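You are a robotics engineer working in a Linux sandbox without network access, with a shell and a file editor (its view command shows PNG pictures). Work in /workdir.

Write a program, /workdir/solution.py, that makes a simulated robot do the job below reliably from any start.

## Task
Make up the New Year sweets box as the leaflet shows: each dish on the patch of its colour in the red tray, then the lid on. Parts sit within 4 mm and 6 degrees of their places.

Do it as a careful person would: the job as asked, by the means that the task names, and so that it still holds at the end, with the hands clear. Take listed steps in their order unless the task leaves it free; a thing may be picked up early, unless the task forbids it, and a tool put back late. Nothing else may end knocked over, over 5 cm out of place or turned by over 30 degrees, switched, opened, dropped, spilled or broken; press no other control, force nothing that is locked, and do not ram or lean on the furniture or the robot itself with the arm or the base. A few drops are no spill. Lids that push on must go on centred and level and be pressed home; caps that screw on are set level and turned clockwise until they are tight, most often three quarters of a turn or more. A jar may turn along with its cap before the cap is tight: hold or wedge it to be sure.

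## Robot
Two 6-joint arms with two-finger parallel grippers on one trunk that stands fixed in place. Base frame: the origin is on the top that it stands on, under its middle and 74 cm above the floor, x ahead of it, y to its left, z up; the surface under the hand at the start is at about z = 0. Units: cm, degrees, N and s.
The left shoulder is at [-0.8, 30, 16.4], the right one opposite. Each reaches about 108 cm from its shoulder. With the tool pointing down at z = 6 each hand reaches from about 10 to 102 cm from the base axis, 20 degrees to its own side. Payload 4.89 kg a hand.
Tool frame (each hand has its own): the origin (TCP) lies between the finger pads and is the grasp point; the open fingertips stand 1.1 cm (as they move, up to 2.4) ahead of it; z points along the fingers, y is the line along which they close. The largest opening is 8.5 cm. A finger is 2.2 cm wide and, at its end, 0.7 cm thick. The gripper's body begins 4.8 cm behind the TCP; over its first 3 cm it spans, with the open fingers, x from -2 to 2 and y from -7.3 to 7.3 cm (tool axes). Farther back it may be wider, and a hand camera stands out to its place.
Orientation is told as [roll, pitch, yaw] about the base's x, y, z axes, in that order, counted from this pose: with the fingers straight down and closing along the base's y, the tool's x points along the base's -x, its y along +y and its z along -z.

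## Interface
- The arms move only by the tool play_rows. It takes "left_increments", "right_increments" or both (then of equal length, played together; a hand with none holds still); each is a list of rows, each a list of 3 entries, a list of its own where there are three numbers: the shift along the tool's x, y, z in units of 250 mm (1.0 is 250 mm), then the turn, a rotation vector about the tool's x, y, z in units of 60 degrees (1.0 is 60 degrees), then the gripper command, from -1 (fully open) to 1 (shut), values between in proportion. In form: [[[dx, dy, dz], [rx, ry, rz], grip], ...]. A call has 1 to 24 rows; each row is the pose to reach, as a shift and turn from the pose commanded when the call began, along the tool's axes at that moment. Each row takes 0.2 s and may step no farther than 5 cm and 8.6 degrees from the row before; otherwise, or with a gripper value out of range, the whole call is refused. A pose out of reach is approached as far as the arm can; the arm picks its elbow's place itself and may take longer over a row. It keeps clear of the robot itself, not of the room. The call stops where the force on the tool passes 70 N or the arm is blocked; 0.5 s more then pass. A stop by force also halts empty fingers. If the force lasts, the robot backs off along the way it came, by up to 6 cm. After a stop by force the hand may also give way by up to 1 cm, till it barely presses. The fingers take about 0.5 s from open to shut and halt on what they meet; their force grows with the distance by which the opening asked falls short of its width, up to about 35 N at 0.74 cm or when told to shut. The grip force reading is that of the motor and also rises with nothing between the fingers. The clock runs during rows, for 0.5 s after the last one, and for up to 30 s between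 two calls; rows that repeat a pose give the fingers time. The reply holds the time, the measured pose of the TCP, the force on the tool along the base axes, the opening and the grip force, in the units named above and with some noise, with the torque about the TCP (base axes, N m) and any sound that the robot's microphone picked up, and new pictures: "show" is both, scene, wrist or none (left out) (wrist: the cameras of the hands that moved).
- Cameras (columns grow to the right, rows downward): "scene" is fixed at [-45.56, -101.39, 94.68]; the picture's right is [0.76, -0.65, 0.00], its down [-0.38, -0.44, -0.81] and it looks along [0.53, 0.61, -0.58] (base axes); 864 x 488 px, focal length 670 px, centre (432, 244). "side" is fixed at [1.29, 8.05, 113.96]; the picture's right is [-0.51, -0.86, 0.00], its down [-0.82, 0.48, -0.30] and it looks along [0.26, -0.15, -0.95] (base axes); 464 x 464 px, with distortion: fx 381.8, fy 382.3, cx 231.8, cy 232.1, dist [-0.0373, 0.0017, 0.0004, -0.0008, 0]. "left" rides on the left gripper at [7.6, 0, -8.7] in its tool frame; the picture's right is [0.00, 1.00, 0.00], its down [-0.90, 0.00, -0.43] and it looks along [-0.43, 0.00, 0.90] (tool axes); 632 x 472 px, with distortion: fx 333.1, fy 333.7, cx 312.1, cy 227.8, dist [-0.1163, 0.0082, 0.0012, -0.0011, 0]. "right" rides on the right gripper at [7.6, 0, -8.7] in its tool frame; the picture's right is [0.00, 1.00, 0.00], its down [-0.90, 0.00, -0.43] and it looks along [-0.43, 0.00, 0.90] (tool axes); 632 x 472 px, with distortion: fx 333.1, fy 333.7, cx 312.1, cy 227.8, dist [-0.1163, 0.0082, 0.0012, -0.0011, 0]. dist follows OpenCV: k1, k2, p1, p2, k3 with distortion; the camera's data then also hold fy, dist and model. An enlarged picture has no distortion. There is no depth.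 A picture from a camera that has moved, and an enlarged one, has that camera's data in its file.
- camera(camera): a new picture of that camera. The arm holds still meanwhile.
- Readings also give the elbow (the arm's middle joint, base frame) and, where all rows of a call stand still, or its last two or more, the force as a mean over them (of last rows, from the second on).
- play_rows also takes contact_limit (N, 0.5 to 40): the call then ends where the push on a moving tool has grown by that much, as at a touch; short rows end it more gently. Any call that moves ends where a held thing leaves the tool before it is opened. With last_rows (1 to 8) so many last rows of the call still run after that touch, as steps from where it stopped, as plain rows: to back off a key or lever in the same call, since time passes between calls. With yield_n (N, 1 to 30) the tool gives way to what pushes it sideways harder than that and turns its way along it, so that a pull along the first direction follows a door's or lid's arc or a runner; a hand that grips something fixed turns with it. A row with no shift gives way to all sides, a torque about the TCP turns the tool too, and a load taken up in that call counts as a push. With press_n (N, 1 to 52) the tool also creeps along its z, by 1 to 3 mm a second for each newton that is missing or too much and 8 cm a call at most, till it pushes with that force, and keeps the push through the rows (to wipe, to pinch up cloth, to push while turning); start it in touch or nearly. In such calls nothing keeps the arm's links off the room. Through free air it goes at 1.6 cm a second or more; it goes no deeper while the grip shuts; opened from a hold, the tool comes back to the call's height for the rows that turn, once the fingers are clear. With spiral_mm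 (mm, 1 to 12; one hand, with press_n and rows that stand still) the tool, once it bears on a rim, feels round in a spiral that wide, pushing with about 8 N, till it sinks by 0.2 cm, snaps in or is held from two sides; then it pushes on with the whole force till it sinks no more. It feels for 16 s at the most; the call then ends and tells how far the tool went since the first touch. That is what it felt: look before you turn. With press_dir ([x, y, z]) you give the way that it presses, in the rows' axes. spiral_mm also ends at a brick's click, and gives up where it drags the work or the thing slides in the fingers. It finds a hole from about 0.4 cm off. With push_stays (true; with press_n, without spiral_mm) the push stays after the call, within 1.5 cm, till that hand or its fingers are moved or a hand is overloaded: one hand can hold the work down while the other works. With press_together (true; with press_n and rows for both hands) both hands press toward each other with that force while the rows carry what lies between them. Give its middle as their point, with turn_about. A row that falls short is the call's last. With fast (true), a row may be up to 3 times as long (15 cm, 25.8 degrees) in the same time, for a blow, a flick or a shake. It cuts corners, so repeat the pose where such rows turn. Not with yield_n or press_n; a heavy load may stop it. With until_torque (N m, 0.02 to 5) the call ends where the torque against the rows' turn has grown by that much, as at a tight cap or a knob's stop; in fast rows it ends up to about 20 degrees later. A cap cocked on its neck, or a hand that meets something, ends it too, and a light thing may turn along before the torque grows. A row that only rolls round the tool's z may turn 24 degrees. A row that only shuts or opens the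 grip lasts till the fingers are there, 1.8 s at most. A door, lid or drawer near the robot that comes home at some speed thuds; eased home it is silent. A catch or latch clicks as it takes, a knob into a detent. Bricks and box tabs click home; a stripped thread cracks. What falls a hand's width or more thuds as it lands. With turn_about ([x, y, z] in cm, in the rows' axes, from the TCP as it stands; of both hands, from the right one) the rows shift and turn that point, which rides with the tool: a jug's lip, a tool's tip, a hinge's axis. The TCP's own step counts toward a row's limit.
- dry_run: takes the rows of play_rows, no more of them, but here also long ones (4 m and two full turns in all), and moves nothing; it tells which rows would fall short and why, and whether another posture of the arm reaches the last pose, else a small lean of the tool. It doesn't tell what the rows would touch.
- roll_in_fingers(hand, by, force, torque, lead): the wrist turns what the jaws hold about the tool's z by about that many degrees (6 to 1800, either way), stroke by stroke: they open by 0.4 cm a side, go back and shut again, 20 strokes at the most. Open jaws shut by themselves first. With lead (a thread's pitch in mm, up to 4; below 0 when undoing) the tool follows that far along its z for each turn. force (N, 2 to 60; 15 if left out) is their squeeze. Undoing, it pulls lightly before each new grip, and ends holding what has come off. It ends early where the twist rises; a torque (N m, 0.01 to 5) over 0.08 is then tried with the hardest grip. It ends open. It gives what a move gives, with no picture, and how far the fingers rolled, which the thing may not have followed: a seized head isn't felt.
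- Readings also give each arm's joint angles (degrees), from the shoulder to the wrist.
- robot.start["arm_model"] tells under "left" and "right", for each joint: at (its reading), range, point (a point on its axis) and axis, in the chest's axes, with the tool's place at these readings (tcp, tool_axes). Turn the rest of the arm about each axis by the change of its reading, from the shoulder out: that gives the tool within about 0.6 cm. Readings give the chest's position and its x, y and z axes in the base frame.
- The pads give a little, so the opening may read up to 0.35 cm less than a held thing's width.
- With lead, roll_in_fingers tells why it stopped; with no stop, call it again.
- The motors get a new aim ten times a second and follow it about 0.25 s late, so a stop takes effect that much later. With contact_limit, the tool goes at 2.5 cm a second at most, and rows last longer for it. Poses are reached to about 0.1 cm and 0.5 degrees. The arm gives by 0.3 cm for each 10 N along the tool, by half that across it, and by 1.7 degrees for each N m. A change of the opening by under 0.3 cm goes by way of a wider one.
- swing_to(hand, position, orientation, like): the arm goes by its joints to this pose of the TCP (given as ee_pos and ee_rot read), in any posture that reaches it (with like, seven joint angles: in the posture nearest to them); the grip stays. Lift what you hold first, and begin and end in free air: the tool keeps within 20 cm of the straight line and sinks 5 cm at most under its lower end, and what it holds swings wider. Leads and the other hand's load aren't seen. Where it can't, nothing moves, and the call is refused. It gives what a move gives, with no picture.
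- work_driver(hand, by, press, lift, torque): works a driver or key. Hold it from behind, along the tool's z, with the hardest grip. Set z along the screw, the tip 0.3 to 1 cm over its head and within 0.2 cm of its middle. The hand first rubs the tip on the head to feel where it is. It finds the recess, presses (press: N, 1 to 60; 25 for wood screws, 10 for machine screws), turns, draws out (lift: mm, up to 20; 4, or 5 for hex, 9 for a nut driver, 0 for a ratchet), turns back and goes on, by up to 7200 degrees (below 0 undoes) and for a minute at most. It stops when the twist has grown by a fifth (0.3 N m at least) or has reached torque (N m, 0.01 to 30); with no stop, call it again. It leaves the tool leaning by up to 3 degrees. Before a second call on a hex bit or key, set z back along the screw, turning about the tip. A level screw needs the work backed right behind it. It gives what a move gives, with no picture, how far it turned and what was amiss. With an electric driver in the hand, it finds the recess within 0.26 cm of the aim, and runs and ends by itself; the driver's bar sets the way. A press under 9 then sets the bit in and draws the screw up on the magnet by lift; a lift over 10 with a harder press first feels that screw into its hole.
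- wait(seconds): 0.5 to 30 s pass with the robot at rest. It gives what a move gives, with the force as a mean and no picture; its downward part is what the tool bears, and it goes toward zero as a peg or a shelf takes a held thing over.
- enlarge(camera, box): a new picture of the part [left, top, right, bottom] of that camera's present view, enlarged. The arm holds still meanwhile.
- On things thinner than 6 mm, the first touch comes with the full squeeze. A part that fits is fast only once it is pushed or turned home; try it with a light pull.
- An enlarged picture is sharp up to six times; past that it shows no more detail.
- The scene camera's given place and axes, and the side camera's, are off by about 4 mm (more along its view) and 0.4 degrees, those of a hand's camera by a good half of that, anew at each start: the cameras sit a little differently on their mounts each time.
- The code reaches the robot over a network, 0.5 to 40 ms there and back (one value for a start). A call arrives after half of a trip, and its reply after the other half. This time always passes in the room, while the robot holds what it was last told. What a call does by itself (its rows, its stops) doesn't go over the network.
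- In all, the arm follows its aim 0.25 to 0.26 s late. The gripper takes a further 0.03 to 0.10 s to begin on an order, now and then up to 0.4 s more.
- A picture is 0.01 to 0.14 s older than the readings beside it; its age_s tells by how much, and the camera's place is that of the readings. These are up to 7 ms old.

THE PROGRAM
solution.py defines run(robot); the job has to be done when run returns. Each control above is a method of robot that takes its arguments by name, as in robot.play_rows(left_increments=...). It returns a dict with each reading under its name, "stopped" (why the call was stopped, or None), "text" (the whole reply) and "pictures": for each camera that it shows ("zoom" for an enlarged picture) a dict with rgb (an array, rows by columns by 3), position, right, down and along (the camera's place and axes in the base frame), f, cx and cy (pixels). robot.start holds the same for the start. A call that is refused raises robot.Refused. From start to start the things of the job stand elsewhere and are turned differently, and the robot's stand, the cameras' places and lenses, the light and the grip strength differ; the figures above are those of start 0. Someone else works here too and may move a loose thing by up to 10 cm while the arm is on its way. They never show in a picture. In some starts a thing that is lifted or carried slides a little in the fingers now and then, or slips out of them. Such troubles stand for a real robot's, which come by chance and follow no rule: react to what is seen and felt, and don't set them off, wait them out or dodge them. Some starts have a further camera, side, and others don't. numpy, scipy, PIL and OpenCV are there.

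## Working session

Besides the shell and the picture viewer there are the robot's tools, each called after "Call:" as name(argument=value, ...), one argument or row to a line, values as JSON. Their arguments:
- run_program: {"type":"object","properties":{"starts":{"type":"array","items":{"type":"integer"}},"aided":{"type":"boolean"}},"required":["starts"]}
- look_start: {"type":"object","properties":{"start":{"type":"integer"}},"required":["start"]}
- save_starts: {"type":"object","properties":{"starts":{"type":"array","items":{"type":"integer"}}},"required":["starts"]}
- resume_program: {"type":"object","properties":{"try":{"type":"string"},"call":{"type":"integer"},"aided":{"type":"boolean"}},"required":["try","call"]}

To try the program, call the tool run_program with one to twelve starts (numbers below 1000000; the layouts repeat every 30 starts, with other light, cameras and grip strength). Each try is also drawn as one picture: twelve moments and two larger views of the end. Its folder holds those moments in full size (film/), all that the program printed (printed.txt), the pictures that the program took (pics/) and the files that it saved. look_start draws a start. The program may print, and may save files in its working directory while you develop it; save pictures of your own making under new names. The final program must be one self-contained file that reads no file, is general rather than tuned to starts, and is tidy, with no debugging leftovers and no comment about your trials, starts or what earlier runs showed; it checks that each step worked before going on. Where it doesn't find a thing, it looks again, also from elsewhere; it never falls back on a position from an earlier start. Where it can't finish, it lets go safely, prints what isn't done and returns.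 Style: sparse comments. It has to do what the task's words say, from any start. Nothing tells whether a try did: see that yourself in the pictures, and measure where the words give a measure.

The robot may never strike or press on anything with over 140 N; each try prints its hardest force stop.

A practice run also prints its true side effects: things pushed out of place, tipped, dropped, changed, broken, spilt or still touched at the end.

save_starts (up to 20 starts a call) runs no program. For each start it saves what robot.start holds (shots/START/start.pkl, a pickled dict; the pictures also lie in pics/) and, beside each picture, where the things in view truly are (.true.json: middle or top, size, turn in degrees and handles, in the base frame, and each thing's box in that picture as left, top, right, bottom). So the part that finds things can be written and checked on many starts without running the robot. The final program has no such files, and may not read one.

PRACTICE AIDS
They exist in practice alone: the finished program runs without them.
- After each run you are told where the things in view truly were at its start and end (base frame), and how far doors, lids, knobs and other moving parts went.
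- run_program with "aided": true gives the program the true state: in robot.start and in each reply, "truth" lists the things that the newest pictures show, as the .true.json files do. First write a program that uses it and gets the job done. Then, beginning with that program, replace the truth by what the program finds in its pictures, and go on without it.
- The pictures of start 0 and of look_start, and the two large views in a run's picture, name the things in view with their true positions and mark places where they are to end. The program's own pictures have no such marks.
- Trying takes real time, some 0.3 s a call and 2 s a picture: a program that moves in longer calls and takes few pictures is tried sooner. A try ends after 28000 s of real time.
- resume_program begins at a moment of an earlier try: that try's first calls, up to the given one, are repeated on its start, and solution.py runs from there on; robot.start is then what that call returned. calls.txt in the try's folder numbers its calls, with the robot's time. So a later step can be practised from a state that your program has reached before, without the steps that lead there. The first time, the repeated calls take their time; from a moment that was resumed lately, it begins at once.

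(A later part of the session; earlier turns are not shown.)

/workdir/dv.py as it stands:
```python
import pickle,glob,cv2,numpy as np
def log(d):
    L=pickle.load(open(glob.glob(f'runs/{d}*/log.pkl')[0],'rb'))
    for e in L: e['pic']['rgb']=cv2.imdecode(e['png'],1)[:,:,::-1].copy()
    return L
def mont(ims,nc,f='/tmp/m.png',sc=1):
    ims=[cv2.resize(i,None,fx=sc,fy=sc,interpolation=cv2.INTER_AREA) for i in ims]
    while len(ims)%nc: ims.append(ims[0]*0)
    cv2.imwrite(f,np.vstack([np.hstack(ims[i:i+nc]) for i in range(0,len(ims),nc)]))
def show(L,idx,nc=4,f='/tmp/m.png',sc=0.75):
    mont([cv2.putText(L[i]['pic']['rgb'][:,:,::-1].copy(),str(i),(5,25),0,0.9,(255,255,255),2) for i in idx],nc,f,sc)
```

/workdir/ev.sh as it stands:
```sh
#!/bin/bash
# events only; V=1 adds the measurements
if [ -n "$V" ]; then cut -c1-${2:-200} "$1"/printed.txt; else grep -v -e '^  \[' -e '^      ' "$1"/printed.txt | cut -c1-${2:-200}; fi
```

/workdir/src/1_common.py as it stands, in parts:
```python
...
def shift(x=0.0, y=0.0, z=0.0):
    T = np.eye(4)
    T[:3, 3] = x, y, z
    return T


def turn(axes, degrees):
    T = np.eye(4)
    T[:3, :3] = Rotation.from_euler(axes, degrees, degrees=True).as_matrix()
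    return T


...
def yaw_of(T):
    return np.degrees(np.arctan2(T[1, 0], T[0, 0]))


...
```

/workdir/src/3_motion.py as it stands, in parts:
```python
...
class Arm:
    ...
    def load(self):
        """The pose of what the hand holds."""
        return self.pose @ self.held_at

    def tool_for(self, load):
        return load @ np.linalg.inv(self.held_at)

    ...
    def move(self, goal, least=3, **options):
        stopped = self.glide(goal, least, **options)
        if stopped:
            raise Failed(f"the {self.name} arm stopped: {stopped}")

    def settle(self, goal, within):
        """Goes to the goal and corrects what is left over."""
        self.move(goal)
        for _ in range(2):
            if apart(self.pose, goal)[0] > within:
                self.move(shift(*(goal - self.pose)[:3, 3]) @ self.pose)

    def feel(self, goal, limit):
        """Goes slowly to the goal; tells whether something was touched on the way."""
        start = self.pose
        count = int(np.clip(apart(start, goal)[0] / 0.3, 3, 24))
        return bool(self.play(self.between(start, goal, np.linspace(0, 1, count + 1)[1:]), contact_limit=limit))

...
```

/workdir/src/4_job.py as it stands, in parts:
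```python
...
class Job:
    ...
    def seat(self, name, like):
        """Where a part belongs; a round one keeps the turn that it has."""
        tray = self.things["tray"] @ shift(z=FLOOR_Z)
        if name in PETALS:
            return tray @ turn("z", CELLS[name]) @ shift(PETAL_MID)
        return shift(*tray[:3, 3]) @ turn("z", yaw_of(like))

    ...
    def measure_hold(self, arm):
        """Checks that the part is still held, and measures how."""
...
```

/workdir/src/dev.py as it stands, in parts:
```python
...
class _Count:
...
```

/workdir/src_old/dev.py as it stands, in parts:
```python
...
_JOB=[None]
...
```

```bash
cd /workdir && V=1 ./ev.sh runs/016_start6 150 | grep -v -e SPIRAL -e '^  \[' | sed -n 3,175p
```

```text
   tray [31.99 12.  ]  ERR [-0.01 -0.   -0.  ] yaw 0.0 tilt 0.0/0 leaflet [47.98 17.76] corner [74. 72.] [array([-0.13, -0.44, -0.16,  0.03,  0.01,  0
pick ['purple'] t=101
slide ['purple'] t=101
      saw purple [18.12 29.46 -0.  ] yaw -3.9 tilt 0.0  off seat 28.01 68.1  ERR [ 0.04 -0.03 -0.  ] yaw 0.1 tilt 0.0/0
      touch left to [18.42 28.99  5.5 ] at [18.64 28.91  6.14] ['contact_limit'] F [0.7, -0.1, 1.0] M [-0.01, 0.0, 0.01] gap 0.0 stopped in row 4 (lef
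    play left to [14.5  13.46  6.14] at [14.55 13.55  6.13] ['press_n', 'press_dir'] F [1.1, 0.9, 4.2] M [0.11, 0.06, -0.04] gap 0.0  []
      saw purple [14.11 14.07 -0.  ] yaw -3.8 tilt 0.0  off seat 21.22 68.1  ERR [ 0.03 -0.02 -0.  ] yaw 0.2 tilt 0.0/0
pick ['purple'] t=132
      saw purple [14.12 14.03  0.  ] yaw -4.0 tilt 0.0  off seat 21.20 68.0  ERR [ 0.03 -0.06  0.  ] yaw -0.0 tilt 0.0/0
      saw purple [14.11 14.07  0.  ] yaw -4.1 tilt 0.0  off seat 21.22 67.9  ERR [ 0.03 -0.03  0.  ] yaw -0.1 tilt 0.0/0
place ['left', 'purple'] t=152
      held purple change [ 0.01 -0.02  0.09] 0.5 vs seat [-13.55 -16.38   0.62] yaw 67.5 tilt 0.1  ERR [-0.01  0.01  0.02] yaw 0.5 tilt 0.1/0
    play left to [30.   -8.    9.48] at [15.89 11.91  9.43] [] F [-0.8, 0.7, 0.3] M [-0.01, 0.03, -0.01] gap 0.0 stopped in row 4 (left hand): the hel
the purple part has slipped from the fingers
recover ['left'] t=156
inspect ['purple'] t=158
      saw purple [14.45 14.5  -0.  ] yaw -1.1 tilt 0.0  off seat 21.07 70.9  ERR [-0.03  0.   -0.  ] yaw -0.1 tilt 0.0/0
pick ['purple'] t=162
      saw purple [14.45 14.54  0.  ] yaw -1.3 tilt 0.0  off seat 21.09 70.6  ERR [-0.04  0.04  0.  ] yaw -0.3 tilt 0.0/0
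      saw purple [14.45 14.5  -0.  ] yaw -1.3 tilt 0.0  off seat 21.08 70.7  ERR [-0.04  0.   -0.  ] yaw -0.3 tilt 0.0/0
place ['left', 'purple'] t=183
      held purple change [ 0.05 -0.03 -0.2 ] 0.6 vs seat [-13.83 -15.96   0.54] yaw 69.8 tilt 0.2  ERR [-0.    0.01 -0.06] yaw -0.2 tilt 0.2/0
      held purple change [-0.05 -0.03  0.04] 0.2 vs seat [7.47 0.   5.12] yaw 0.2 tilt 0.3  ERR [ 0.02 -0.04  0.02] yaw 0.2 tilt 0.3/0
      held purple change [ 0.01 -0.01  0.03] 0.2 vs seat [ 7.63 -0.03  2.88] yaw -0.3 tilt 0.6  ERR [-0.05  0.02 -0.02] yaw -0.3 tilt 0.6/0
      held purple change [-0.01  0.03 -0.06] 0.2 vs seat [-0.11 -0.19  2.92] yaw 0.1 tilt 0.4  ERR [0.01 0.01 0.02] yaw 0.2 tilt 0.4/1
      touch left to [33.9   6.25  4.27] at [33.98  6.31  5.69] ['contact_limit'] F [-0.2, 0.3, -1.2] M [0.02, -0.03, 0.02] gap 5.6 stopped in row 6 (l
      held purple change [-0.01 -0.03  0.04] 0.2 vs seat [-0.05  0.08  1.06] yaw -0.4 tilt 0.3  ERR [-0.02  0.03  0.06] yaw -0.4 tilt 0.3/0
    play left to [33.98  6.31  5.69] at [33.64  6.34  4.67] ['press_n', 'spiral_mm'] F [0.9, -1.7, 0.1] M [-0.01, 0.03, 0.01] gap 5.6 stopped in row 4
      held purple change [ 0.01  0.04 -0.  ] 0.2 vs seat [-0.13 -0.17  0.04] yaw 0.4 tilt 0.8  ERR [-0.01  0.06  0.04] yaw 0.5 tilt 0.8/1
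      saw purple [33.62  6.37  0.6 ] yaw -71.8 tilt 0.0  off seat 0.24 0.2  ERR [-0.    0.05  0.  ] yaw 0.2 tilt 0.0/0
pick ['yellow'] t=209
slide ['yellow'] t=209
      saw yellow [23.57 49.11 -0.  ] yaw -156.3 tilt 0.0  off seat 33.05 131.7  ERR [-0.05  0.05 -0.  ] yaw -0.3 tilt 0.0/0
      touch left to [22.86 48.72  5.69] at [22.73 48.67  6.4 ] ['contact_limit'] F [0.5, 0.3, -0.2] M [0.03, 0.0, -0.02] gap 0.01 stopped in row 5 (le
    play left to [34.32 45.56  6.4 ] at [34.39 45.52  6.39] ['press_n', 'press_dir'] F [-1.6, 0.6, 4.2] M [0.01, 0.02, -0.01] gap 0.01  []
      saw yellow [35.25 46.01  0.  ] yaw -156.4 tilt 0.0  off seat 28.35 131.6  ERR [0.03 0.04 0.  ] yaw -0.4 tilt 0.0/0
pick ['yellow'] t=230
      saw yellow [35.23 45.97 -0.  ] yaw -156.3 tilt 0.0  off seat 28.31 131.7  ERR [ 0.  0. -0.] yaw -0.3 tilt 0.0/0
      saw yellow [35.18 45.97  0.  ] yaw -156.3 tilt 0.0  off seat 28.30 131.6  ERR [-0.04 -0.    0.  ] yaw -0.3 tilt 0.0/0
place ['left', 'yellow'] t=254
      held yellow change [ 0.04  0.02 -0.1 ] 0.3 vs seat [27.32  7.31  0.58] yaw 132.2 tilt 0.3  ERR [ 0.01 -0.02 -0.03] yaw 0.3 tilt 0.3/0
    play left to [22.   24.    9.67] at [21.87 23.75  9.89] [] F [0.5, 0.3, -0.5] M [0.03, 0.0, 0.04] gap 0.01 stopped in row 14 (left hand): the held
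the yellow part has slipped from the fingers
recover ['left'] t=261
inspect ['yellow'] t=262
      saw yellow [24.39 28.11 -0.  ] yaw 151.3 tilt 0.0  off seat 14.07 79.3  ERR [-0.04  0.07 -0.  ] yaw 0.3 tilt 0.0/0
pick ['yellow'] t=265
      saw yellow [24.36 28.05 -0.  ] yaw 151.2 tilt 0.0  off seat 14.05 79.2  ERR [-0.07  0.01 -0.  ] yaw 0.2 tilt 0.0/0
      saw yellow [24.34 28.07  0.  ] yaw 151.2 tilt 0.0  off seat 14.07 79.2  ERR [-0.08  0.03  0.  ] yaw 0.2 tilt 0.0/0
place ['right', 'yellow'] t=292
      held yellow change [ 0.06 -0.04  0.01] 1.1 vs seat [ 6.98 12.32  0.41] yaw 78.0 tilt 0.1  ERR [-0.05  0.01  0.01] yaw 0.0 tilt 0.1/0
      held yellow change [-0.07 -0.07  0.02] 0.4 vs seat [-0.05 -0.04  4.99] yaw 0.1 tilt 0.1  ERR [ 0.04 -0.04 -0.01] yaw 0.2 tilt 0.1/0
      held yellow change [0.04 0.11 0.07] 0.7 vs seat [0.12 0.05 2.64] yaw -0.1 tilt 0.6  ERR [-0.08  0.04  0.04] yaw -0.0 tilt 0.6/0
      touch right to [33.81 17.75  3.97] at [33.68 17.69  4.45] ['contact_limit'] F [-0.1, -0.5, 0.0] M [0.03, 0.01, 0.01] gap 5.6 stopped in row 8 (r
      held yellow change [-0.06  0.   -0.  ] 0.7 vs seat [-0.15  0.11  0.08] yaw -0.3 tilt 0.6  ERR [-0.12  0.02  0.08] yaw -0.3 tilt 0.6/0
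      saw yellow [33.79 17.59  0.6 ] yaw 71.5 tilt 0.0  off seat 0.12 0.6  ERR [-0.04  0.01  0.  ] yaw -0.5 tilt 0.0/0
pick ['pink'] t=310
slide ['pink'] t=310
      saw pink [13.28 -5.01  0.  ] yaw -41.6 tilt 0.0  off seat 30.01 41.6  ERR [ 0.01 -0.06  0.  ] yaw 0.4 tilt 0.0/0
      touch right to [13.5  -5.21  5.47] at [13.46 -5.28  6.19] ['contact_limit'] F [0.4, 0.1, 1.7] M [0.0, -0.05, 0.02] gap 0.0 stopped in row 5 (rig
    play right to [17.46 -5.28  6.19] at [17.38 -5.26  6.17] ['press_n', 'press_dir'] F [-1.2, -0.2, 3.6] M [-0.02, 0.02, -0.01] gap 0.0  []
    play right to [17.47 -5.28 14.57] at [17.18 -5.25 14.24] [] F [-0.5, 0.0, 0.3] M [0.01, 0.0, -0.02] gap 0.0  []
      saw pink [17.05 -5.06 -0.  ] yaw -41.5 tilt 0.0  off seat 27.02 41.5  ERR [-0.02 -0.1  -0.  ] yaw 0.5 tilt 0.0/0
pick ['pink'] t=330
    play right to [17.09 -5.09 12.  ] at [17.43 -5.04 12.25] [] F [0.0, 0.0, -0.2] M [0.0, -0.03, 0.0] gap 7.2  []
      saw pink [17.04 -4.98 -0.  ] yaw -41.5 tilt 0.0  off seat 26.97 41.6  ERR [-0.02 -0.03 -0.  ] yaw 0.5 tilt 0.0/0
      saw pink [17.06 -5.02  0.  ] yaw -41.7 tilt 0.0  off seat 26.98 41.7  ERR [-0.   -0.07  0.  ] yaw 0.3 tilt 0.0/0
place ['right', 'pink'] t=347
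      held pink change [ 0.03  0.12 -0.09] 1.8 vs seat [-20.91 -16.93   0.53] yaw -39.7 tilt 0.3  ERR [0.02 0.   0.03] yaw 0.3 tilt 0.3/0
      held pink change [-0.03 -0.    0.01] 0.2 vs seat [7.16 0.1  4.9 ] yaw -0.1 tilt 0.2  ERR [-0.04 -0.01 -0.  ] yaw -0.1 tilt 0.2/0
      held pink change [ 0.01  0.01 -0.  ] 0.2 vs seat [ 7.45 -0.    2.92] yaw -0.1 tilt 0.3  ERR [ 0.05 -0.01  0.02] yaw -0.1 tilt 0.3/0
      held pink change [-0.04 -0.01 -0.01] 0.2 vs seat [ 0.1  -0.04  2.79] yaw 0.4 tilt 0.6  ERR [ 0.02 -0.03 -0.01] yaw 0.4 tilt 0.6/1
      touch right to [38.07 11.88  4.16] at [38.13 11.88  5.89] ['contact_limit'] F [-0.2, 0.5, -0.5] M [0.04, 0.03, 0.02] gap 5.59 stopped in row 5 (
      held pink change [ 0.03 -0.    0.  ] 0.2 vs seat [0.09 0.   1.33] yaw -0.1 tilt 0.4  ERR [-0.   -0.01  0.03] yaw -0.1 tilt 0.4/0
    play right to [38.13 11.88  5.89] at [37.94 11.78  4.58] ['press_n', 'spiral_mm'] F [0.7, 0.5, -1.2] M [0.01, -0.01, 0.0] gap 5.59 stopped in row 
      held pink change [-0.03  0.08 -0.04] 0.4 vs seat [-0.13 -0.03 -0.02] yaw 0.4 tilt 0.5  ERR [-0.02  0.05 -0.02] yaw 0.4 tilt 0.5/0
      saw pink [37.86 11.87  0.6 ] yaw 0.3 tilt 0.0  off seat 0.18 0.3  ERR [-0.03 -0.03  0.  ] yaw 0.3 tilt 0.0/0
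pick ['blue'] t=370
      saw blue [ 23.95 -24.54   0.  ] yaw 178.8 tilt 0.0  off seat 33.17 37.2  ERR [-0.07  0.06  0.  ] yaw 0.8 tilt 0.0/0
      saw blue [ 23.97 -24.59   0.  ] yaw 178.4 tilt 0.0  off seat 33.22 37.6  ERR [-0.05  0.01  0.  ] yaw 0.4 tilt 0.0/0
place ['left', 'blue'] t=401
      held blue change [-0.01 -0.04  0.21] 0.3 vs seat [22.06 24.79  0.66] yaw -38.1 tilt 0.2  ERR [-0.03  0.04 -0.04] yaw -0.1 tilt 0.2/0
      held blue change [-0.   -0.   -0.03] 0.3 vs seat [ 7.38 -0.03  4.85] yaw 0.1 tilt 0.3  ERR [ 0.03 -0.01  0.05] yaw 0.1 tilt 0.3/0
      held blue change [ 0.02  0.   -0.  ] 0.0 vs seat [7.55 0.1  3.  ] yaw 0.0 tilt 0.5  ERR [0.04 0.   0.  ] yaw 0.0 tilt 0.5/1
      held blue change [-0.01 -0.01  0.02] 0.1 vs seat [0.21 0.02 2.79] yaw -0.0 tilt 0.1  ERR [ 0.05 -0.02 -0.01] yaw 0.0 tilt 0.1/0
      touch left to [27.13  8.4   3.87] at [27.15  8.35  4.28] ['contact_limit'] F [-0.1, 0.2, -0.7] M [-0.03, -0.02, -0.02] gap 5.6 stopped in row 8 
      held blue change [-0.04 -0.02  0.01] 0.2 vs seat [-0.02  0.03  0.02] yaw 0.1 tilt 0.1  ERR [0.04 0.   0.02] yaw 0.1 tilt 0.1/0
      saw blue [27.18  8.43  0.6 ] yaw -144.0 tilt 0.0  off seat 0.06 0.1  ERR [ 0.05 -0.02  0.  ] yaw -0.0 tilt 0.0/0
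pick ['green'] t=418
      saw green [36.13 29.6   0.  ] yaw -160.3 tilt 0.0  off seat 16.72 55.7  ERR [ 0.01 -0.07  0.  ] yaw -0.3 tilt 0.0/0
      saw green [36.11 29.59 -0.  ] yaw -160.6 tilt 0.0  off seat 16.70 55.4  ERR [-0.01 -0.08 -0.  ] yaw -0.6 tilt 0.0/0
place ['left', 'green'] t=444
      held green change [ 0.04 -0.06 -0.22] 0.4 vs seat [  0.97 -16.73   0.55] yaw 55.2 tilt 0.3  ERR [-0.04  0.05 -0.05] yaw 0.2 tilt 0.3/0
      held green change [-0.    0.02 -0.01] 0.3 vs seat [ 7.61 -0.1   5.18] yaw 0.1 tilt 0.3  ERR [ 0.01  0.01 -0.02] yaw 0.1 tilt 0.3/0
      held green change [-0.01 -0.01  0.02] 0.2 vs seat [ 7.57 -0.08  2.89] yaw -0.3 tilt 0.3  ERR [ 0.02 -0.01 -0.01] yaw -0.3 tilt 0.3/0
      held green change [ 0.05 -0.01 -0.01] 0.3 vs seat [0.01 0.08 2.69] yaw 0.1 tilt 0.3  ERR [-0.04  0.02 -0.01] yaw 0.1 tilt 0.3/0
      touch left to [27.12 15.48  4.29] at [27.22 15.45  4.68] ['contact_limit'] F [0.1, 0.4, 0.1] M [0.02, -0.01, -0.01] gap 5.59 stopped in row 8 (l
      held green change [-0.01 -0.18 -0.12] 1.5 vs seat [-0.12 -0.22 -0.12] yaw -0.7 tilt 1.5  ERR [ 0.1   0.14 -0.12] yaw -0.7 tilt 1.5/0
      saw green [27.25 15.43  0.6 ] yaw 143.8 tilt 0.0  off seat 0.14 0.2  ERR [ 0.02 -0.02  0.  ] yaw -0.2 tilt 0.0/0
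pick ['centre'] t=463
      saw centre [39.23 54.57 -0.  ] yaw -0.0 tilt 0.0  off seat 43.19 0.0  ERR [ 0.03 -0.03 -0.  ] yaw -0.0 tilt 0.0/0
      saw centre [39.27 54.6   0.  ] yaw -0.0 tilt 0.0  off seat 43.23 0.0  ERR [0.07 0.   0.  ] yaw -0.0 tilt 0.0/0
place ['left', 'centre'] t=479
      held centre change [-0.06  0.03 -0.01] 0.3 vs seat [-42.58   7.18   0.58] yaw -0.0 tilt 0.2  ERR [ 0.02  0.05 -0.02] yaw -0.0 tilt 0.2/0
    play left to [31.94 11.95 10.41] at [35.96 36.18 10.63] [] F [-0.4, 0.0, -0.8] M [0.03, -0.04, 0.02] gap 0.02 stopped in row 9 (left hand): the he
the centre part has slipped from the fingers
recover ['left'] t=484
inspect ['centre'] t=485
      saw centre [37.76 52.6  -0.  ] yaw -90.1 tilt 0.0  off seat 41.02 0.0  ERR [-0.04  0.   -0.  ] yaw -0.0 tilt 0.0/0
pick ['centre'] t=487
      saw centre [37.76 52.6   0.  ] yaw -90.1 tilt 0.0  off seat 41.02 0.0  ERR [-0.04 -0.    0.  ] yaw -0.0 tilt 0.0/0
      saw centre [37.77 52.6   0.  ] yaw -90.1 tilt 0.0  off seat 41.01 0.0  ERR [-0.03 -0.    0.  ] yaw -0.0 tilt 0.0/0
place ['left', 'centre'] t=498
      held centre change [-0.08 -0.02 -0.09] 0.3 vs seat [-40.66   5.69   0.65] yaw 0.0 tilt 0.1  ERR [ 0.05  0.05 -0.05] yaw -0.0 tilt 0.1/0
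      held centre change [ 0.06 -0.   -0.47] 0.2 vs seat [ 0.   -0.1   4.39] yaw -0.0 tilt 0.1  ERR [-0.01 -0.   -0.01] yaw -0.0 tilt 0.1/0
      held centre change [-0.04 -0.    0.05] 0.0 vs seat [ 0.05 -0.01  2.61] yaw 0.0 tilt 0.1  ERR [-0.02  0.05  0.01] yaw -0.0 tilt 0.1/0
      held centre change [ 0.03 -0.02 -0.  ] 0.2 vs seat [ 0.12 -0.09  0.56] yaw -0.0 tilt 0.2  ERR [ 0.01  0.08 -0.04] yaw -0.0 tilt 0.2/0
      saw centre [31.94 11.92  0.6 ] yaw -90.1 tilt 0.0  off seat 0.09 0.0  ERR [ 0.04  0.02 -0.  ] yaw -0.0 tilt 0.0/0
review [] t=514
      saw blue [27.12  8.38  0.6 ] yaw -143.4 tilt 0.0  off seat 0.09 0.5  ERR [-0.01 -0.07  0.  ] yaw 0.6 tilt 0.0/0
      saw centre [31.92 11.9   0.6 ] yaw -90.1 tilt 0.0  off seat 0.12 0.0  ERR [ 0.02 -0.    0.  ] yaw -0.0 tilt 0.0/0
      saw green [27.25 15.47  0.6 ] yaw 143.7 tilt 0.0  off seat 0.13 0.3  ERR [ 0.02  0.02 -0.  ] yaw -0.3 tilt 0.0/0
      saw pink [37.88 11.89  0.6 ] yaw 0.4 tilt 0.0  off seat 0.16 0.4  ERR [-0.01 -0.01  0.  ] yaw 0.4 tilt 0.0/0
      saw purple [33.61  6.33  0.6 ] yaw -71.9 tilt 0.0  off seat 0.24 0.1  ERR [-0.02  0.01  0.  ] yaw 0.1 tilt 0.0/0
      saw yellow [33.79 17.63  0.6 ] yaw 71.5 tilt 0.0  off seat 0.09 0.5  ERR [-0.04  0.05 -0.  ] yaw -0.5 tilt 0.0/0
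pick ['lid'] t=518
      saw lid [ 44.34 -18.56   0.  ] yaw -0.0 tilt 0.0  off seat 32.96 0.0  ERR [-0.06 -0.06  0.  ] yaw 0.0 tilt 0.0/0
      saw lid [ 44.38 -18.57   0.  ] yaw -0.0 tilt 0.0  off seat 32.98 0.0  ERR [-0.02 -0.07  0.  ] yaw 0.0 tilt 0.0/0
place ['right', 'lid'] t=539
      held lid change [ 0.03 -0.04  0.01] 0.6 vs seat [30.5  12.31  0.49] yaw 0.0 tilt 0.7  ERR [-0.1   0.02 -0.01] yaw -0.0 tilt 0.7/0
      held lid change [-0.15 -0.15 -0.11] 1.7 vs seat [-0.41 -0.18  4.87] yaw 0.0 tilt 1.8  ERR [-0.12  0.01  0.07] yaw -0.0 tilt 1.8/3
      held lid change [-0.03 -0.06 -0.06] 0.7 vs seat [ 0.11 -0.08  2.35] yaw 0.0 tilt 0.9  ERR [-0.14 -0.01  0.05] yaw -0.0 tilt 0.9/1
      touch right to [32.11 12.07  7.96] at [32.16 11.99  8.62] ['contact_limit'] F [-1.6, 0.9, -2.0] M [0.06, 0.06, -0.02] gap 2.78 stopped in row 8 
      held lid change [-0.02  0.04  0.01] 0.3 vs seat [0.05 0.03 0.27] yaw -0.0 tilt 0.4  ERR [-0.07  0.03  0.07] yaw -0.0 tilt 0.4/1
    play right to [32.16 11.99  8.62] at [31.95 11.85  8.26] ['press_n', 'spiral_mm'] F [0.8, 0.3, 5.5] M [-0.03, 0.03, -0.12] gap 2.78  []
      held lid change [-0.03 -0.06  0.11] 0.4 vs seat [ 0.22 -0.08  0.02] yaw 0.0 tilt 0.6  ERR [-0.13 -0.01  0.02] yaw -0.0 tilt 0.6/0
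    play right to [31.95 11.85  8.26] at [31.95 11.85  8.25] ['press_n', 'press_dir'] F [0.9, -0.9, 7.8] M [-0.04, -0.06, -0.07] gap 2.78  []
    play right to [31.73 12.1  15.75] at [31.88 12.05 15.38] [] F [0.1, -0.4, -0.6] M [-0.03, 0.01, 0.01] gap 3.57  []
      saw lid [31.86 11.76  0.6 ] yaw -89.9 tilt 0.0  off seat 0.27 0.0  ERR [-0.04 -0.04  0.  ] yaw -0.0 tilt 0.0/0
The sweets box is made up.
real 857 s cpu 165 s looks 90
```

```bash
cd /workdir && grep -A2 -e 'touch.*contact_limit' -e "'spiral_mm'" runs/016_start8/printed.txt | grep -e 'held' -e spiral_mm -e touch | sed -e 's/change.*vs seat//' -e "s/\['contact_limit'\]//" -e "s/\['press_n', 'spiral_mm'\]/SPIRAL/" -e 's/stopped in row . (.* hand)://' | cut -c1-150 | sed -n 1,90p; python3 - <<'E'
from dv import *
L=log('016_start8')
show(L,[19,20,28,32],2,sc=1.3)
E
```

```text
      touch left to [ 33.87 -13.76   4.11] at [ 33.84 -13.75   4.78]  F [-0.5, -0.2, -0.6] M [0.01, 0.02, 0.0] gap 5.61  the force on the tool changed
      held purple  [-0.06 -0.26  0.49] yaw -0.4 tilt 1.9  ERR [-0.18 -0.06  0.19] yaw -0.3 tilt 1.9/0
    play left to [ 33.84 -13.75   4.78] at [ 33.39 -12.78   4.5 ] SPIRAL F [-1.0, -3.7, 4.6] M [0.01, 0.06, 0.05] gap 5.61  []
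      touch right to [ 33.91 -13.69   4.11] at [ 33.91 -13.69   6.15]  F [-0.2, -0.8, 0.0] M [-0.07, 0.01, 0.0] gap 5.6  the force on the tool changed
      held purple  [-0.03  0.02  1.66] yaw 0.1 tilt 0.1  ERR [-0.07 -0.1   0.05] yaw 0.2 tilt 0.1/0
    play right to [ 33.91 -13.69   6.15] at [ 33.96 -13.59   6.14] SPIRAL F [-0.9, -1.0, 7.4] M [-0.12, -0.03, -0.02] gap 5.6  []
      touch right to [ 33.88 -13.69   4.11] at [ 33.86 -13.64   6.17]  F [-1.7, 0.6, -0.2] M [0.01, -0.01, 0.01] gap 5.6  the force on the tool change
      held purple  [-0.1  -0.05  1.66] yaw 0.0 tilt 0.3  ERR [-0.05 -0.07  0.06] yaw 0.1 tilt 0.3/0
    play right to [ 33.86 -13.64   6.17] at [ 33.94 -13.49   6.13] SPIRAL F [-1.9, -0.8, 7.5] M [-0.21, 0.09, -0.07] gap 5.6  []
      touch right to [ 33.91 -13.72   4.1 ] at [ 33.92 -13.71   6.13]  F [-1.0, -0.3, 1.4] M [-0.03, -0.02, 0.02] gap 5.6  the force on the tool chang
      held purple  [-0.02  0.03  1.66] yaw 0.1 tilt 0.1  ERR [-0.06 -0.01  0.06] yaw 0.2 tilt 0.1/0
    play right to [ 33.92 -13.71   6.13] at [ 33.94 -13.58   6.16] SPIRAL F [1.0, 0.9, 4.3] M [-0.07, -0.07, -0.01] gap 5.6  []
      touch right to [ 27.99 -22.6    3.37] at [ 28.02 -22.53   3.95]  F [-0.1, 0.1, 1.5] M [-0.01, -0.02, 0.02] gap 5.6  the force on the tool change
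      touch right to [ 33.95 -13.7    4.01] at [ 33.93 -13.71   6.09]  F [-0.8, 0.5, 1.0] M [-0.04, 0.02, -0.02] gap 5.57  the force on the tool chang
      held purple  [ 0.   -0.01  1.67] yaw 0.1 tilt 0.4  ERR [ 0.01 -0.05  0.06] yaw 0.2 tilt 0.4/0
    play right to [ 33.93 -13.71   6.09] at [ 34.06 -13.71   6.06] SPIRAL F [-2.1, 1.0, 7.5] M [-0.1, 0.0, -0.03] gap 5.57  []
      touch right to [ 33.94 -13.67   4.  ] at [ 33.9  -13.74   6.06]  F [-0.7, 1.0, 1.2] M [-0.04, -0.03, 0.0] gap 5.57  the force on the tool change
      held purple  [ 0.01 -0.07  1.63] yaw 0.2 tilt 0.2  ERR [-0.05 -0.07  0.03] yaw 0.3 tilt 0.2/0
    play right to [ 33.9  -13.74   6.06] at [ 33.99 -13.82   6.06] SPIRAL F [0.5, 1.4, 4.2] M [-0.06, -0.05, 0.01] gap 5.57  []
      touch right to [ 33.99 -13.69   3.99] at [ 34.01 -13.66   6.04]  F [0.0, 0.7, 0.3] M [0.01, 0.0, -0.03] gap 5.57  the force on the tool changed 
      held purple  [-0.    0.03  1.66] yaw -0.1 tilt 0.3  ERR [-0.06 -0.01  0.05] yaw -0.0 tilt 0.3/0
    play right to [ 34.01 -13.66   6.04] at [ 34.14 -13.63   6.03] SPIRAL F [2.0, 0.9, 7.6] M [-0.14, 0.03, -0.01] gap 5.57  []
      touch right to [ 28.08 -22.73   3.29] at [ 28.09 -22.74   3.86]  F [0.7, -0.1, 0.3] M [-0.05, -0.03, -0.01] gap 5.57  the force on the tool chan
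      touch right to [ 33.97 -13.7    4.04] at [ 33.95 -13.66   6.05]  F [0.3, 0.2, 0.5] M [0.01, -0.03, -0.01] gap 5.61  the force on the tool change
      held purple  [ 0.02 -0.01  1.64] yaw -0.2 tilt 0.4  ERR [ 0.   -0.05  0.04] yaw -0.1 tilt 0.4/0
    play right to [ 33.95 -13.66   6.05] at [ 33.99 -13.55   6.06] SPIRAL F [0.1, -0.3, 4.5] M [-0.04, -0.03, 0.01] gap 5.61  []
      touch right to [ 33.96 -13.69   4.01] at [ 33.92 -13.67   6.05]  F [-0.9, -0.5, 1.3] M [0.01, -0.05, -0.04] gap 5.61  the force on the tool chan
      held purple  [-0.01 -0.03  1.64] yaw 0.3 tilt 0.1  ERR [-0.02 -0.03  0.04] yaw 0.4 tilt 0.1/0
    play right to [ 33.92 -13.67   6.05] at [ 34.03 -13.75   6.05] SPIRAL F [-1.0, -0.4, 5.3] M [-0.07, 0.01, -0.08] gap 5.61  []
      touch right to [ 33.97 -13.69   3.97] at [ 33.9  -13.64   6.04]  F [-0.3, 0.2, 0.3] M [-0.06, 0.04, -0.03] gap 5.61  the force on the tool chang
      held purple  [-0.   -0.09  1.64] yaw -0.3 tilt 0.2  ERR [-0.07 -0.05  0.04] yaw -0.1 tilt 0.2/0
    play right to [ 33.9  -13.64   6.04] at [ 33.96 -13.76   6.03] SPIRAL F [0.4, 2.3, 2.7] M [-0.03, 0.04, 0.0] gap 5.61  []
      touch right to [ 27.97 -22.75   3.3 ] at [ 28.   -22.69   3.82]  F [0.6, 0.2, 0.7] M [0.01, -0.02, -0.02] gap 5.61  the force on the tool change
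      touch right to [ 33.82 -13.76   4.1 ] at [ 33.82 -13.77   6.12]  F [-0.1, -0.1, -0.6] M [0.0, 0.0, 0.03] gap 5.62  the force on the tool changed
      held purple  [ 0.04 -0.03  1.66] yaw -0.0 tilt 0.2  ERR [-0.   -0.08  0.05] yaw 0.1 tilt 0.2/0
    play right to [ 33.82 -13.77   6.12] at [ 33.88 -13.82   6.11] SPIRAL F [0.0, 1.8, 6.7] M [-0.05, -0.04, -0.02] gap 5.62  []
      touch right to [ 33.86 -13.75   4.09] at [ 33.88 -13.7    6.14]  F [-0.9, -0.4, 1.5] M [0.02, -0.01, 0.01] gap 5.62  the force on the tool chang
      held purple  [-0.04  0.06  1.65] yaw -0.0 tilt 0.1  ERR [-0.04 -0.08  0.05] yaw 0.1 tilt 0.1/0
    play right to [ 33.88 -13.7    6.14] at [ 33.98 -13.76   6.11] SPIRAL F [-0.5, 2.6, 6.1] M [-0.1, -0.03, 0.01] gap 5.62  []
      touch right to [ 33.84 -13.75   4.06] at [ 33.86 -13.74   6.11]  F [-0.3, -0.3, 0.5] M [-0.02, -0.06, 0.03] gap 5.62  the force on the tool chan
      held purple  [0.   0.01 1.66] yaw -0.2 tilt 0.1  ERR [-0.08 -0.03  0.06] yaw -0.1 tilt 0.1/0
    play right to [ 33.86 -13.74   6.11] at [ 34.   -13.78   6.11] SPIRAL F [-1.0, -0.5, 5.9] M [-0.01, -0.02, -0.07] gap 5.62  []
      touch right to [ 27.92 -22.73   3.35] at [ 27.91 -22.79   3.91]  F [-1.0, 0.0, 0.1] M [-0.02, -0.03, -0.03] gap 5.62  the force on the tool chan
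      touch right to [ 33.87 -13.72   3.94] at [ 33.93 -13.69   5.98]  F [-0.4, 0.2, -0.5] M [-0.01, -0.02, 0.01] gap 5.58  the force on the tool chan
      held purple  [-0.    0.04  1.63] yaw -0.1 tilt 0.1  ERR [-0.04 -0.02  0.03] yaw 0.0 tilt 0.1/0
    play right to [ 33.93 -13.69   5.98] at [ 34.   -13.71   5.96] SPIRAL F [-1.3, 0.4, 6.8] M [-0.1, -0.01, -0.06] gap 5.58  []
      touch right to [ 33.89 -13.68   3.95] at [ 33.94 -13.66   5.97]  F [-0.7, -0.1, 1.9] M [-0.02, -0.01, -0.02] gap 5.58  the force on the tool cha
      held purple  [-0.04  0.06  1.63] yaw -0.0 tilt 0.3  ERR [-0.04 -0.07  0.03] yaw 0.1 tilt 0.3/0
    play right to [ 33.94 -13.66   5.97] at [ 33.93 -13.53   5.97] SPIRAL F [-0.3, -0.3, 3.4] M [-0.08, -0.04, -0.02] gap 5.58  []
      touch right to [ 33.9  -13.69   3.91] at [ 33.87 -13.71   5.95]  F [0.2, -0.8, -0.1] M [-0.01, 0.05, 0.02] gap 5.58  the force on the tool chang
      held purple  [-0.   -0.02  1.65] yaw -0.2 tilt 0.3  ERR [-0.01 -0.03  0.05] yaw -0.1 tilt 0.3/0
    play right to [ 33.87 -13.71   5.95] at [ 33.95 -13.79   5.94] SPIRAL F [-0.6, 1.4, 6.1] M [-0.09, 0.03, -0.05] gap 5.58  []
      touch right to [ 27.98 -22.84   3.2 ] at [ 27.97 -22.85   3.75]  F [0.5, 0.2, -0.4] M [-0.03, -0.02, -0.02] gap 5.58  the force on the tool chan
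      touch right to [ 33.91 -13.72   4.11] at [ 33.84 -13.74   6.17]  F [0.4, 0.6, 0.4] M [0.01, 0.02, 0.01] gap 5.62  the force on the tool changed 
      held purple  [ 0.01 -0.07  1.66] yaw 0.0 tilt 0.1  ERR [-0.05 -0.07  0.06] yaw 0.1 tilt 0.1/0
    play right to [ 33.84 -13.74   6.17] at [ 33.97 -13.6    6.15] SPIRAL F [-2.7, 0.7, 7.6] M [-0.06, -0.04, -0.07] gap 5.62  []
      touch right to [ 33.9  -13.71   4.14] at [ 33.86 -13.74   6.18]  F [-1.0, 0.0, 0.3] M [-0.03, 0.0, 0.01] gap 5.62  the force on the tool changed
      held purple  [ 0.   -0.03  1.66] yaw -0.1 tilt 0.2  ERR [-0.01 -0.05  0.06] yaw -0.0 tilt 0.2/0
    play right to [ 33.86 -13.74   6.18] at [ 33.92 -13.59   6.16] SPIRAL F [-1.9, -0.5, 7.2] M [-0.16, -0.06, -0.05] gap 5.62  []
      touch right to [ 33.91 -13.71   4.13] at [ 33.91 -13.71   6.18]  F [0.0, -0.7, 0.3] M [0.01, 0.01, -0.03] gap 5.62  the force on the tool change
      held purple  [-0.03  0.03  1.67] yaw 0.1 tilt 0.3  ERR [-0.06 -0.11  0.07] yaw 0.3 tilt 0.3/0
    play right to [ 33.91 -13.71   6.18] at [ 33.94 -13.56   6.18] SPIRAL F [-1.5, -0.3, 7.9] M [-0.14, -0.07, -0.03] gap 5.62  []
      touch right to [ 27.94 -22.58   3.41] at [ 28.08 -22.55   3.95]  F [0.3, 0.4, -0.2] M [-0.02, -0.03, -0.02] gap 5.62  the force on the tool chan
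      touch right to [ 33.9  -13.71   3.94] at [ 33.85 -13.67   5.97]  F [-0.4, -0.1, 0.4] M [-0.04, -0.04, -0.01] gap 5.61  the force on the tool cha
      held purple  [-0.07 -0.03  1.64] yaw 0.1 tilt 0.1  ERR [-0.04 -0.08  0.04] yaw 0.2 tilt 0.1/0
    play right to [ 33.85 -13.67   5.97] at [ 33.91 -13.59   5.99] SPIRAL F [-1.2, 0.3, 5.9] M [-0.1, 0.01, -0.02] gap 5.61  []
      touch right to [ 33.87 -13.72   3.94] at [ 33.97 -13.73   6.  ]  F [0.0, -1.2, 1.7] M [-0.01, -0.02, 0.02] gap 5.61  the force on the tool chang
      held purple  [0.   0.06 1.67] yaw 0.2 tilt 0.3  ERR [-0.03 -0.03  0.07] yaw 0.3 tilt 0.3/1
    play right to [ 33.97 -13.73   6.  ] at [ 34.05 -13.63   5.97] SPIRAL F [-2.1, 0.6, 6.6] M [-0.15, -0.07, -0.01] gap 5.61  []
      touch right to [ 33.92 -13.71   3.94] at [ 33.84 -13.78   5.98]  F [0.6, 1.0, 0.8] M [0.01, 0.04, 0.02] gap 5.61  the force on the tool changed 
      held purple  [ 0.04 -0.08  1.67] yaw 0.1 tilt 0.2  ERR [-0.04 -0.09  0.07] yaw 0.2 tilt 0.2/0
    play right to [ 33.84 -13.78   5.98] at [ 33.94 -13.7    5.97] SPIRAL F [-0.8, -0.8, 7.3] M [-0.12, 0.0, -0.05] gap 5.61  []
      touch right to [ 27.86 -22.7    3.21] at [ 27.94 -22.69   3.8 ]  F [-0.1, 0.8, -0.4] M [0.0, 0.02, 0.01] gap 5.61  the force on the tool changed
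      touch right to [ 33.95 -13.71   4.12] at [ 33.99 -13.74   6.13]  F [-0.6, -0.2, 1.1] M [-0.01, -0.03, 0.01] gap 5.62  the force on the tool chan
      held purple  [0.06 0.04 1.65] yaw 0.2 tilt 0.3  ERR [-0.04 -0.08  0.05] yaw 0.3 tilt 0.3/0
    play right to [ 33.99 -13.74   6.13] at [ 34.03 -13.62   6.14] SPIRAL F [-0.7, 0.5, 3.9] M [-0.06, -0.02, -0.04] gap 5.62  []
      touch right to [ 33.94 -13.68   4.08] at [ 33.91 -13.67   6.14]  F [-0.3, 0.5, 1.2] M [-0.03, -0.03, 0.0] gap 5.62  the force on the tool change
      held purple  [-0.1  -0.    1.67] yaw 0.2 tilt 0.3  ERR [-0.02 -0.05  0.07] yaw 0.3 tilt 0.3/0
    play right to [ 33.91 -13.67   6.14] at [ 34.02 -13.58   6.15] SPIRAL F [-1.0, -0.9, 4.8] M [-0.1, -0.08, -0.05] gap 5.62  []
      touch right to [ 33.91 -13.71   4.1 ] at [ 33.96 -13.71   6.14]  F [-0.3, 0.7, 0.6] M [-0.03, 0.0, 0.04] gap 5.62  the force on the tool changed
      held purple  [-0.01  0.02  1.66] yaw 0.0 tilt 0.1  ERR [-0.06 -0.02  0.06] yaw 0.1 tilt 0.1/0
    play right to [ 33.96 -13.71   6.14] at [ 34.08 -13.66   6.12] SPIRAL F [-0.7, 0.1, 4.9] M [-0.05, -0.13, -0.02] gap 5.62  []
      touch right to [ 28.09 -22.59   3.38] at [ 28.12 -22.6    3.94]  F [1.2, 0.8, 0.7] M [0.01, 0.01, 0.0] gap 5.62  the force on the tool changed b
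      touch right to [ 33.92 -13.7    3.99] at [ 33.91 -13.72   6.07]  F [-0.5, 0.6, 0.0] M [0.03, -0.06, -0.01] gap 5.59  the force on the tool chang
      held purple  [-0.01 -0.04  1.65] yaw -0.0 tilt 0.2  ERR [-0.03 -0.04  0.05] yaw 0.1 tilt 0.2/0
    play right to [ 33.91 -13.72   6.07] at [ 34.07 -13.67   6.05] SPIRAL F [0.4, 1.3, 3.3] M [-0.08, -0.02, 0.02] gap 5.59  []
      touch right to [ 33.96 -13.68   3.97] at [ 33.98 -13.7    6.05]  F [-0.8, 0.7, 0.8] M [-0.05, 0.05, 0.04] gap 5.59  the force on the tool change
      held purple  [-0.    0.05  1.65] yaw -0.2 tilt 0.1  ERR [-0.04 -0.02  0.05] yaw -0.1 tilt 0.1/0
    play right to [ 33.98 -13.7    6.05] at [ 34.07 -13.6    6.04] SPIRAL F [0.3, -0.8, 6.0] M [-0.09, 0.02, -0.05] gap 5.59  []
      touch right to [ 33.94 -13.69   3.99] at [ 33.96 -13.69   6.05]  F [-0.1, -0.5, 0.5] M [-0.03, -0.03, 0.02] gap 5.59  the force on the tool chan
```

View /tmp/m.png

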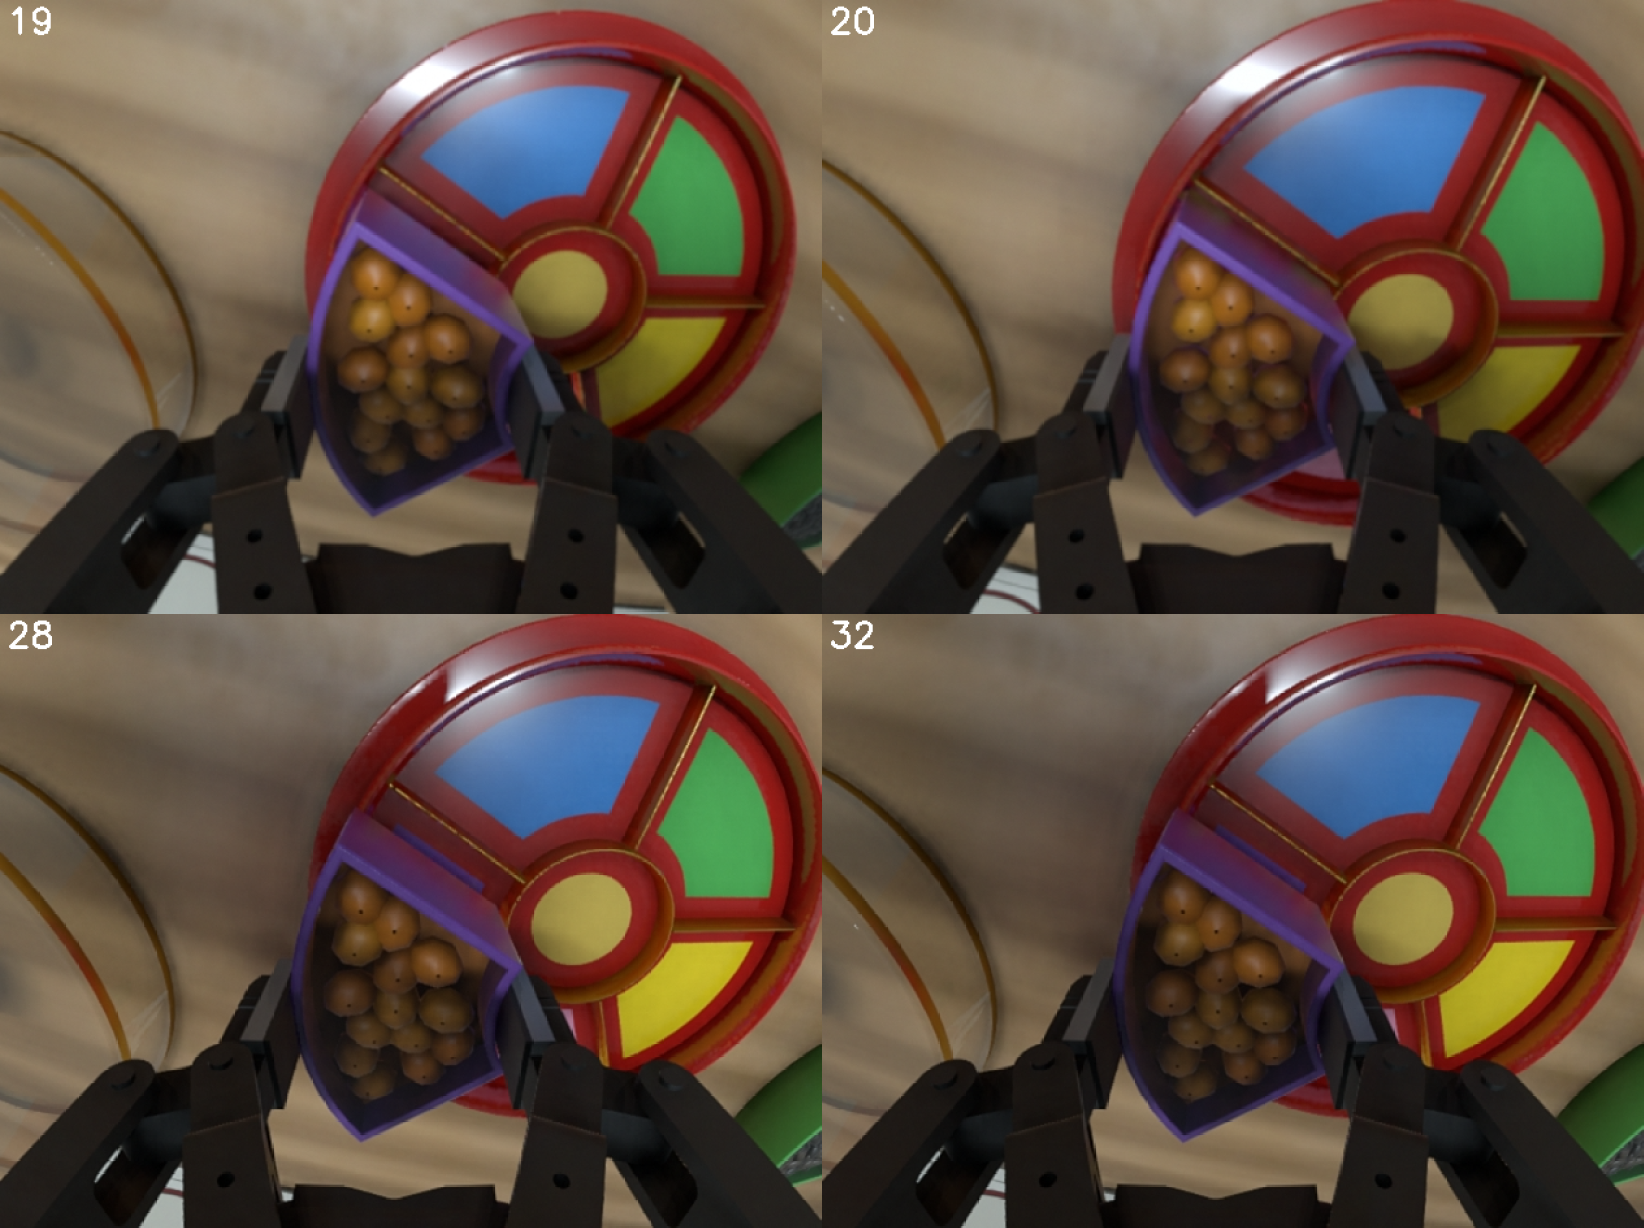

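```bash
cd /workdir && cat src/probe.py probe.sh; sed -n 100,108p runs/016_start8/calls.txt; grep -h 'gap' runs/016_start6/printed.txt | grep measure_hold | awk '{print $NF}' | sort | uniq -c
cat > src/resume.py <<'E'

def _resume(robot,folder,index):
    """job as it stood at that look of an earlier try"""
    L=_pk.load(open(f'/workdir/runs/{folder}/log.pkl','rb')); e=L[index]
    st=_pk.load(open('/workdir/shots/%d/start.pkl'%(int(folder.split('start')[1].split('_')[0])%30),'rb'))
    robot=_Count(robot); robot.start={**st,**robot.start}
    j=Job(robot); _JOB[0]=j; j.things=dict(e['things']); j.done=set(e['done'])
    for a in j.arms:
        a.mount=[x for x in L if x['arm']==a.name][-1]['mount']; a.opening=a.gap
        if a.name==e['arm'] and e['holds']: a.holds,a.held_at,a.opening=e['holds'],e['held_at'],0.0
    return j,j.arms[e['arm']=='right']
def run(robot):
    try: probe(robot)
    finally: _pk.dump(_LOG,open('log.pkl','wb'))
E
cat > src/probe.py <<'E'

def probe(robot):
    j,a=_resume(robot,'016_start8',27); n='purple'; j.measure_hold(a); seat=j.seat(n,a.load)
    def rel(): d=np.linalg.inv(seat)@a.load; return np.r_[d[:3,3],yaw_of(d)]
    def at(x,y,z,yaw=0): return a.tool_for(seat@shift(x,y,z)@turn('z',yaw))
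    for x in (-0.5,-0.35,-0.25,-0.18,-0.12,-0.06,0):
        a.move(at(x,0,2.6)); a.settle(at(x,0,2.1),0.05); r0=rel()
        t=a.feel(at(x,0,0.25),3.0); print('aim',x,'from',r0,'to',rel(),t)
        if x==-0.35 or x==-0.5:
            for k,(dx,dy) in enumerate(((0.6,0),(-0.8,0),(0,1.0),(0,-1.0))):
                t=a.feel(at(x+dx,dy,0.25),3.0); print('   side',dx,dy,rel(),t,a.readings['right_contact_force'])
                if k==0: j.measure_hold(a)
                a.move(at(x,0,0.25))
        a.move(shift(z=2.6-rel()[2])@a.pose)
E
./mk.sh src/dev.py src/resume.py src/probe.py
```

```text
def run(robot):
    rd=dict(robot.start); robot.start.setdefault('arm_model',{'left':{'point':[[6,42,0]]},'right':{'point':[[6,-42,0]]}}); rd.update(robot.wait(seconds=0.5)); rd.setdefault('chest position',[0,0,16.4]); a,b=Arm(robot,rd,'left'),Arm(robot,rd,'right'); a.other,b.other=b,a
    print({k:v for k,v in rd.items() if 'joint' in k or 'ee_' in k})
    stops=[at_height(a.pose,18),a.rest]
    poses=a.sample([a.pose]+stops,0.2)
    print(np.round(Links(a,poses).spin),[round(yaw_of(T@DOWN)) for T in poses])
    print(robot.dry_run(**a.rows(poses))['text'])
    poses=a.sample([a.pose]+stops,0.6)[:24]
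    print(robot.dry_run(**a.rows(poses))['text'])
#!/bin/bash
cd /workdir; cat src/1_common.py src/2_vision.py src/3_motion.py src/4_job.py "$@" > solution.py; python3 -m py_compile solution.py
100 185.9 s play_rows
101 185.9 s camera
102 187.6 s play_rows
103 189.7 s play_rows
104 189.7 s camera
105 191.3 s play_rows
106 192.4 s play_rows
107 193.7 s play_rows
108 193.7 s camera
      5 2.78
      1 5.58
     11 5.59
     15 5.6
      1 5.61
      4 5.72
      1 5.76
```

Call:
resume_program(
  try="016_start8",
  call=104,
  aided=true,
)

```text
start 8: the program crashed; ended at 178 s after 0 calls; force stops 0; side effects: none; picture: runs/017_start8/film.png
truly, at the start (base frame, cm): pink petal dish middle [12.5, -25.1, 1.9], turned -16.0 degrees; yellow petal dish middle [23.5, 22.1, 1.9], turned 155.0 degrees; green petal dish middle [37.9, 11.5, 1.9], turned -104.0 degrees; blue petal dish middle [19.9, -42.9, 1.9], turned -172.0 degrees; purple petal dish middle [48.5, 22.6, 1.9], turned -44.0 degrees; round centre dish middle [32.7, 36.9, 1.9], turned -136.0 degrees; gift tray lid middle [41.9, -31.7, 3.6], turned -88.0 degrees; leaflet middle [62.4, -8.0, 13.3], turned -90.0 degrees; matcha biscuit pack middle [34.2, -85.9, 1.1], turned -84.0 degrees; round gift tray middle [32.0, -8.0, 1.1], turned -90.0 degrees; matcha biscuit pack middle [45.3, -85.8, 1.1], turned -99.0 degrees; strawberry biscuit pack middle [23.6, -85.6, 1.1], turned -79.0 degrees
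truly, at the end (base frame, cm): pink petal dish middle [12.5, -25.1, 1.9], turned -16.0 degrees; yellow petal dish middle [23.5, 22.1, 1.9], turned 155.0 degrees; green petal dish middle [37.9, 11.5, 1.9], turned -104.0 degrees; blue petal dish middle [19.9, -42.9, 1.9], turned -172.0 degrees; purple petal dish middle [33.6, -13.0, 2.5], turned -72.0 degrees; round centre dish middle [32.7, 36.9, 1.9], turned -136.0 degrees; gift tray lid middle [41.9, -31.7, 3.6], turned -88.0 degrees; round gift tray middle [31.9, -7.6, 1.1], turned -90.0 degrees; leaflet middle [62.4, -8.0, 13.3], turned -90.0 degrees
Traceback (most recent call last):
  File "solution.py", line 1469, in run
    try: probe(robot)
         ~~~~~^^^^^^^
  File "solution.py", line 1473, in probe
    j,a=_resume(robot,'016_start8',27); n='purple'; j.measure_hold(a); seat=j.seat(n,a.load)
                                                    ~~~~~~~~~~~~~~^^^
  File "solution.py", line 1222, in measure_hold
    raise Failed(f"the {name} part has slipped in the fingers")
<run_path>.Failed: the purple part has slipped in the fingers
```

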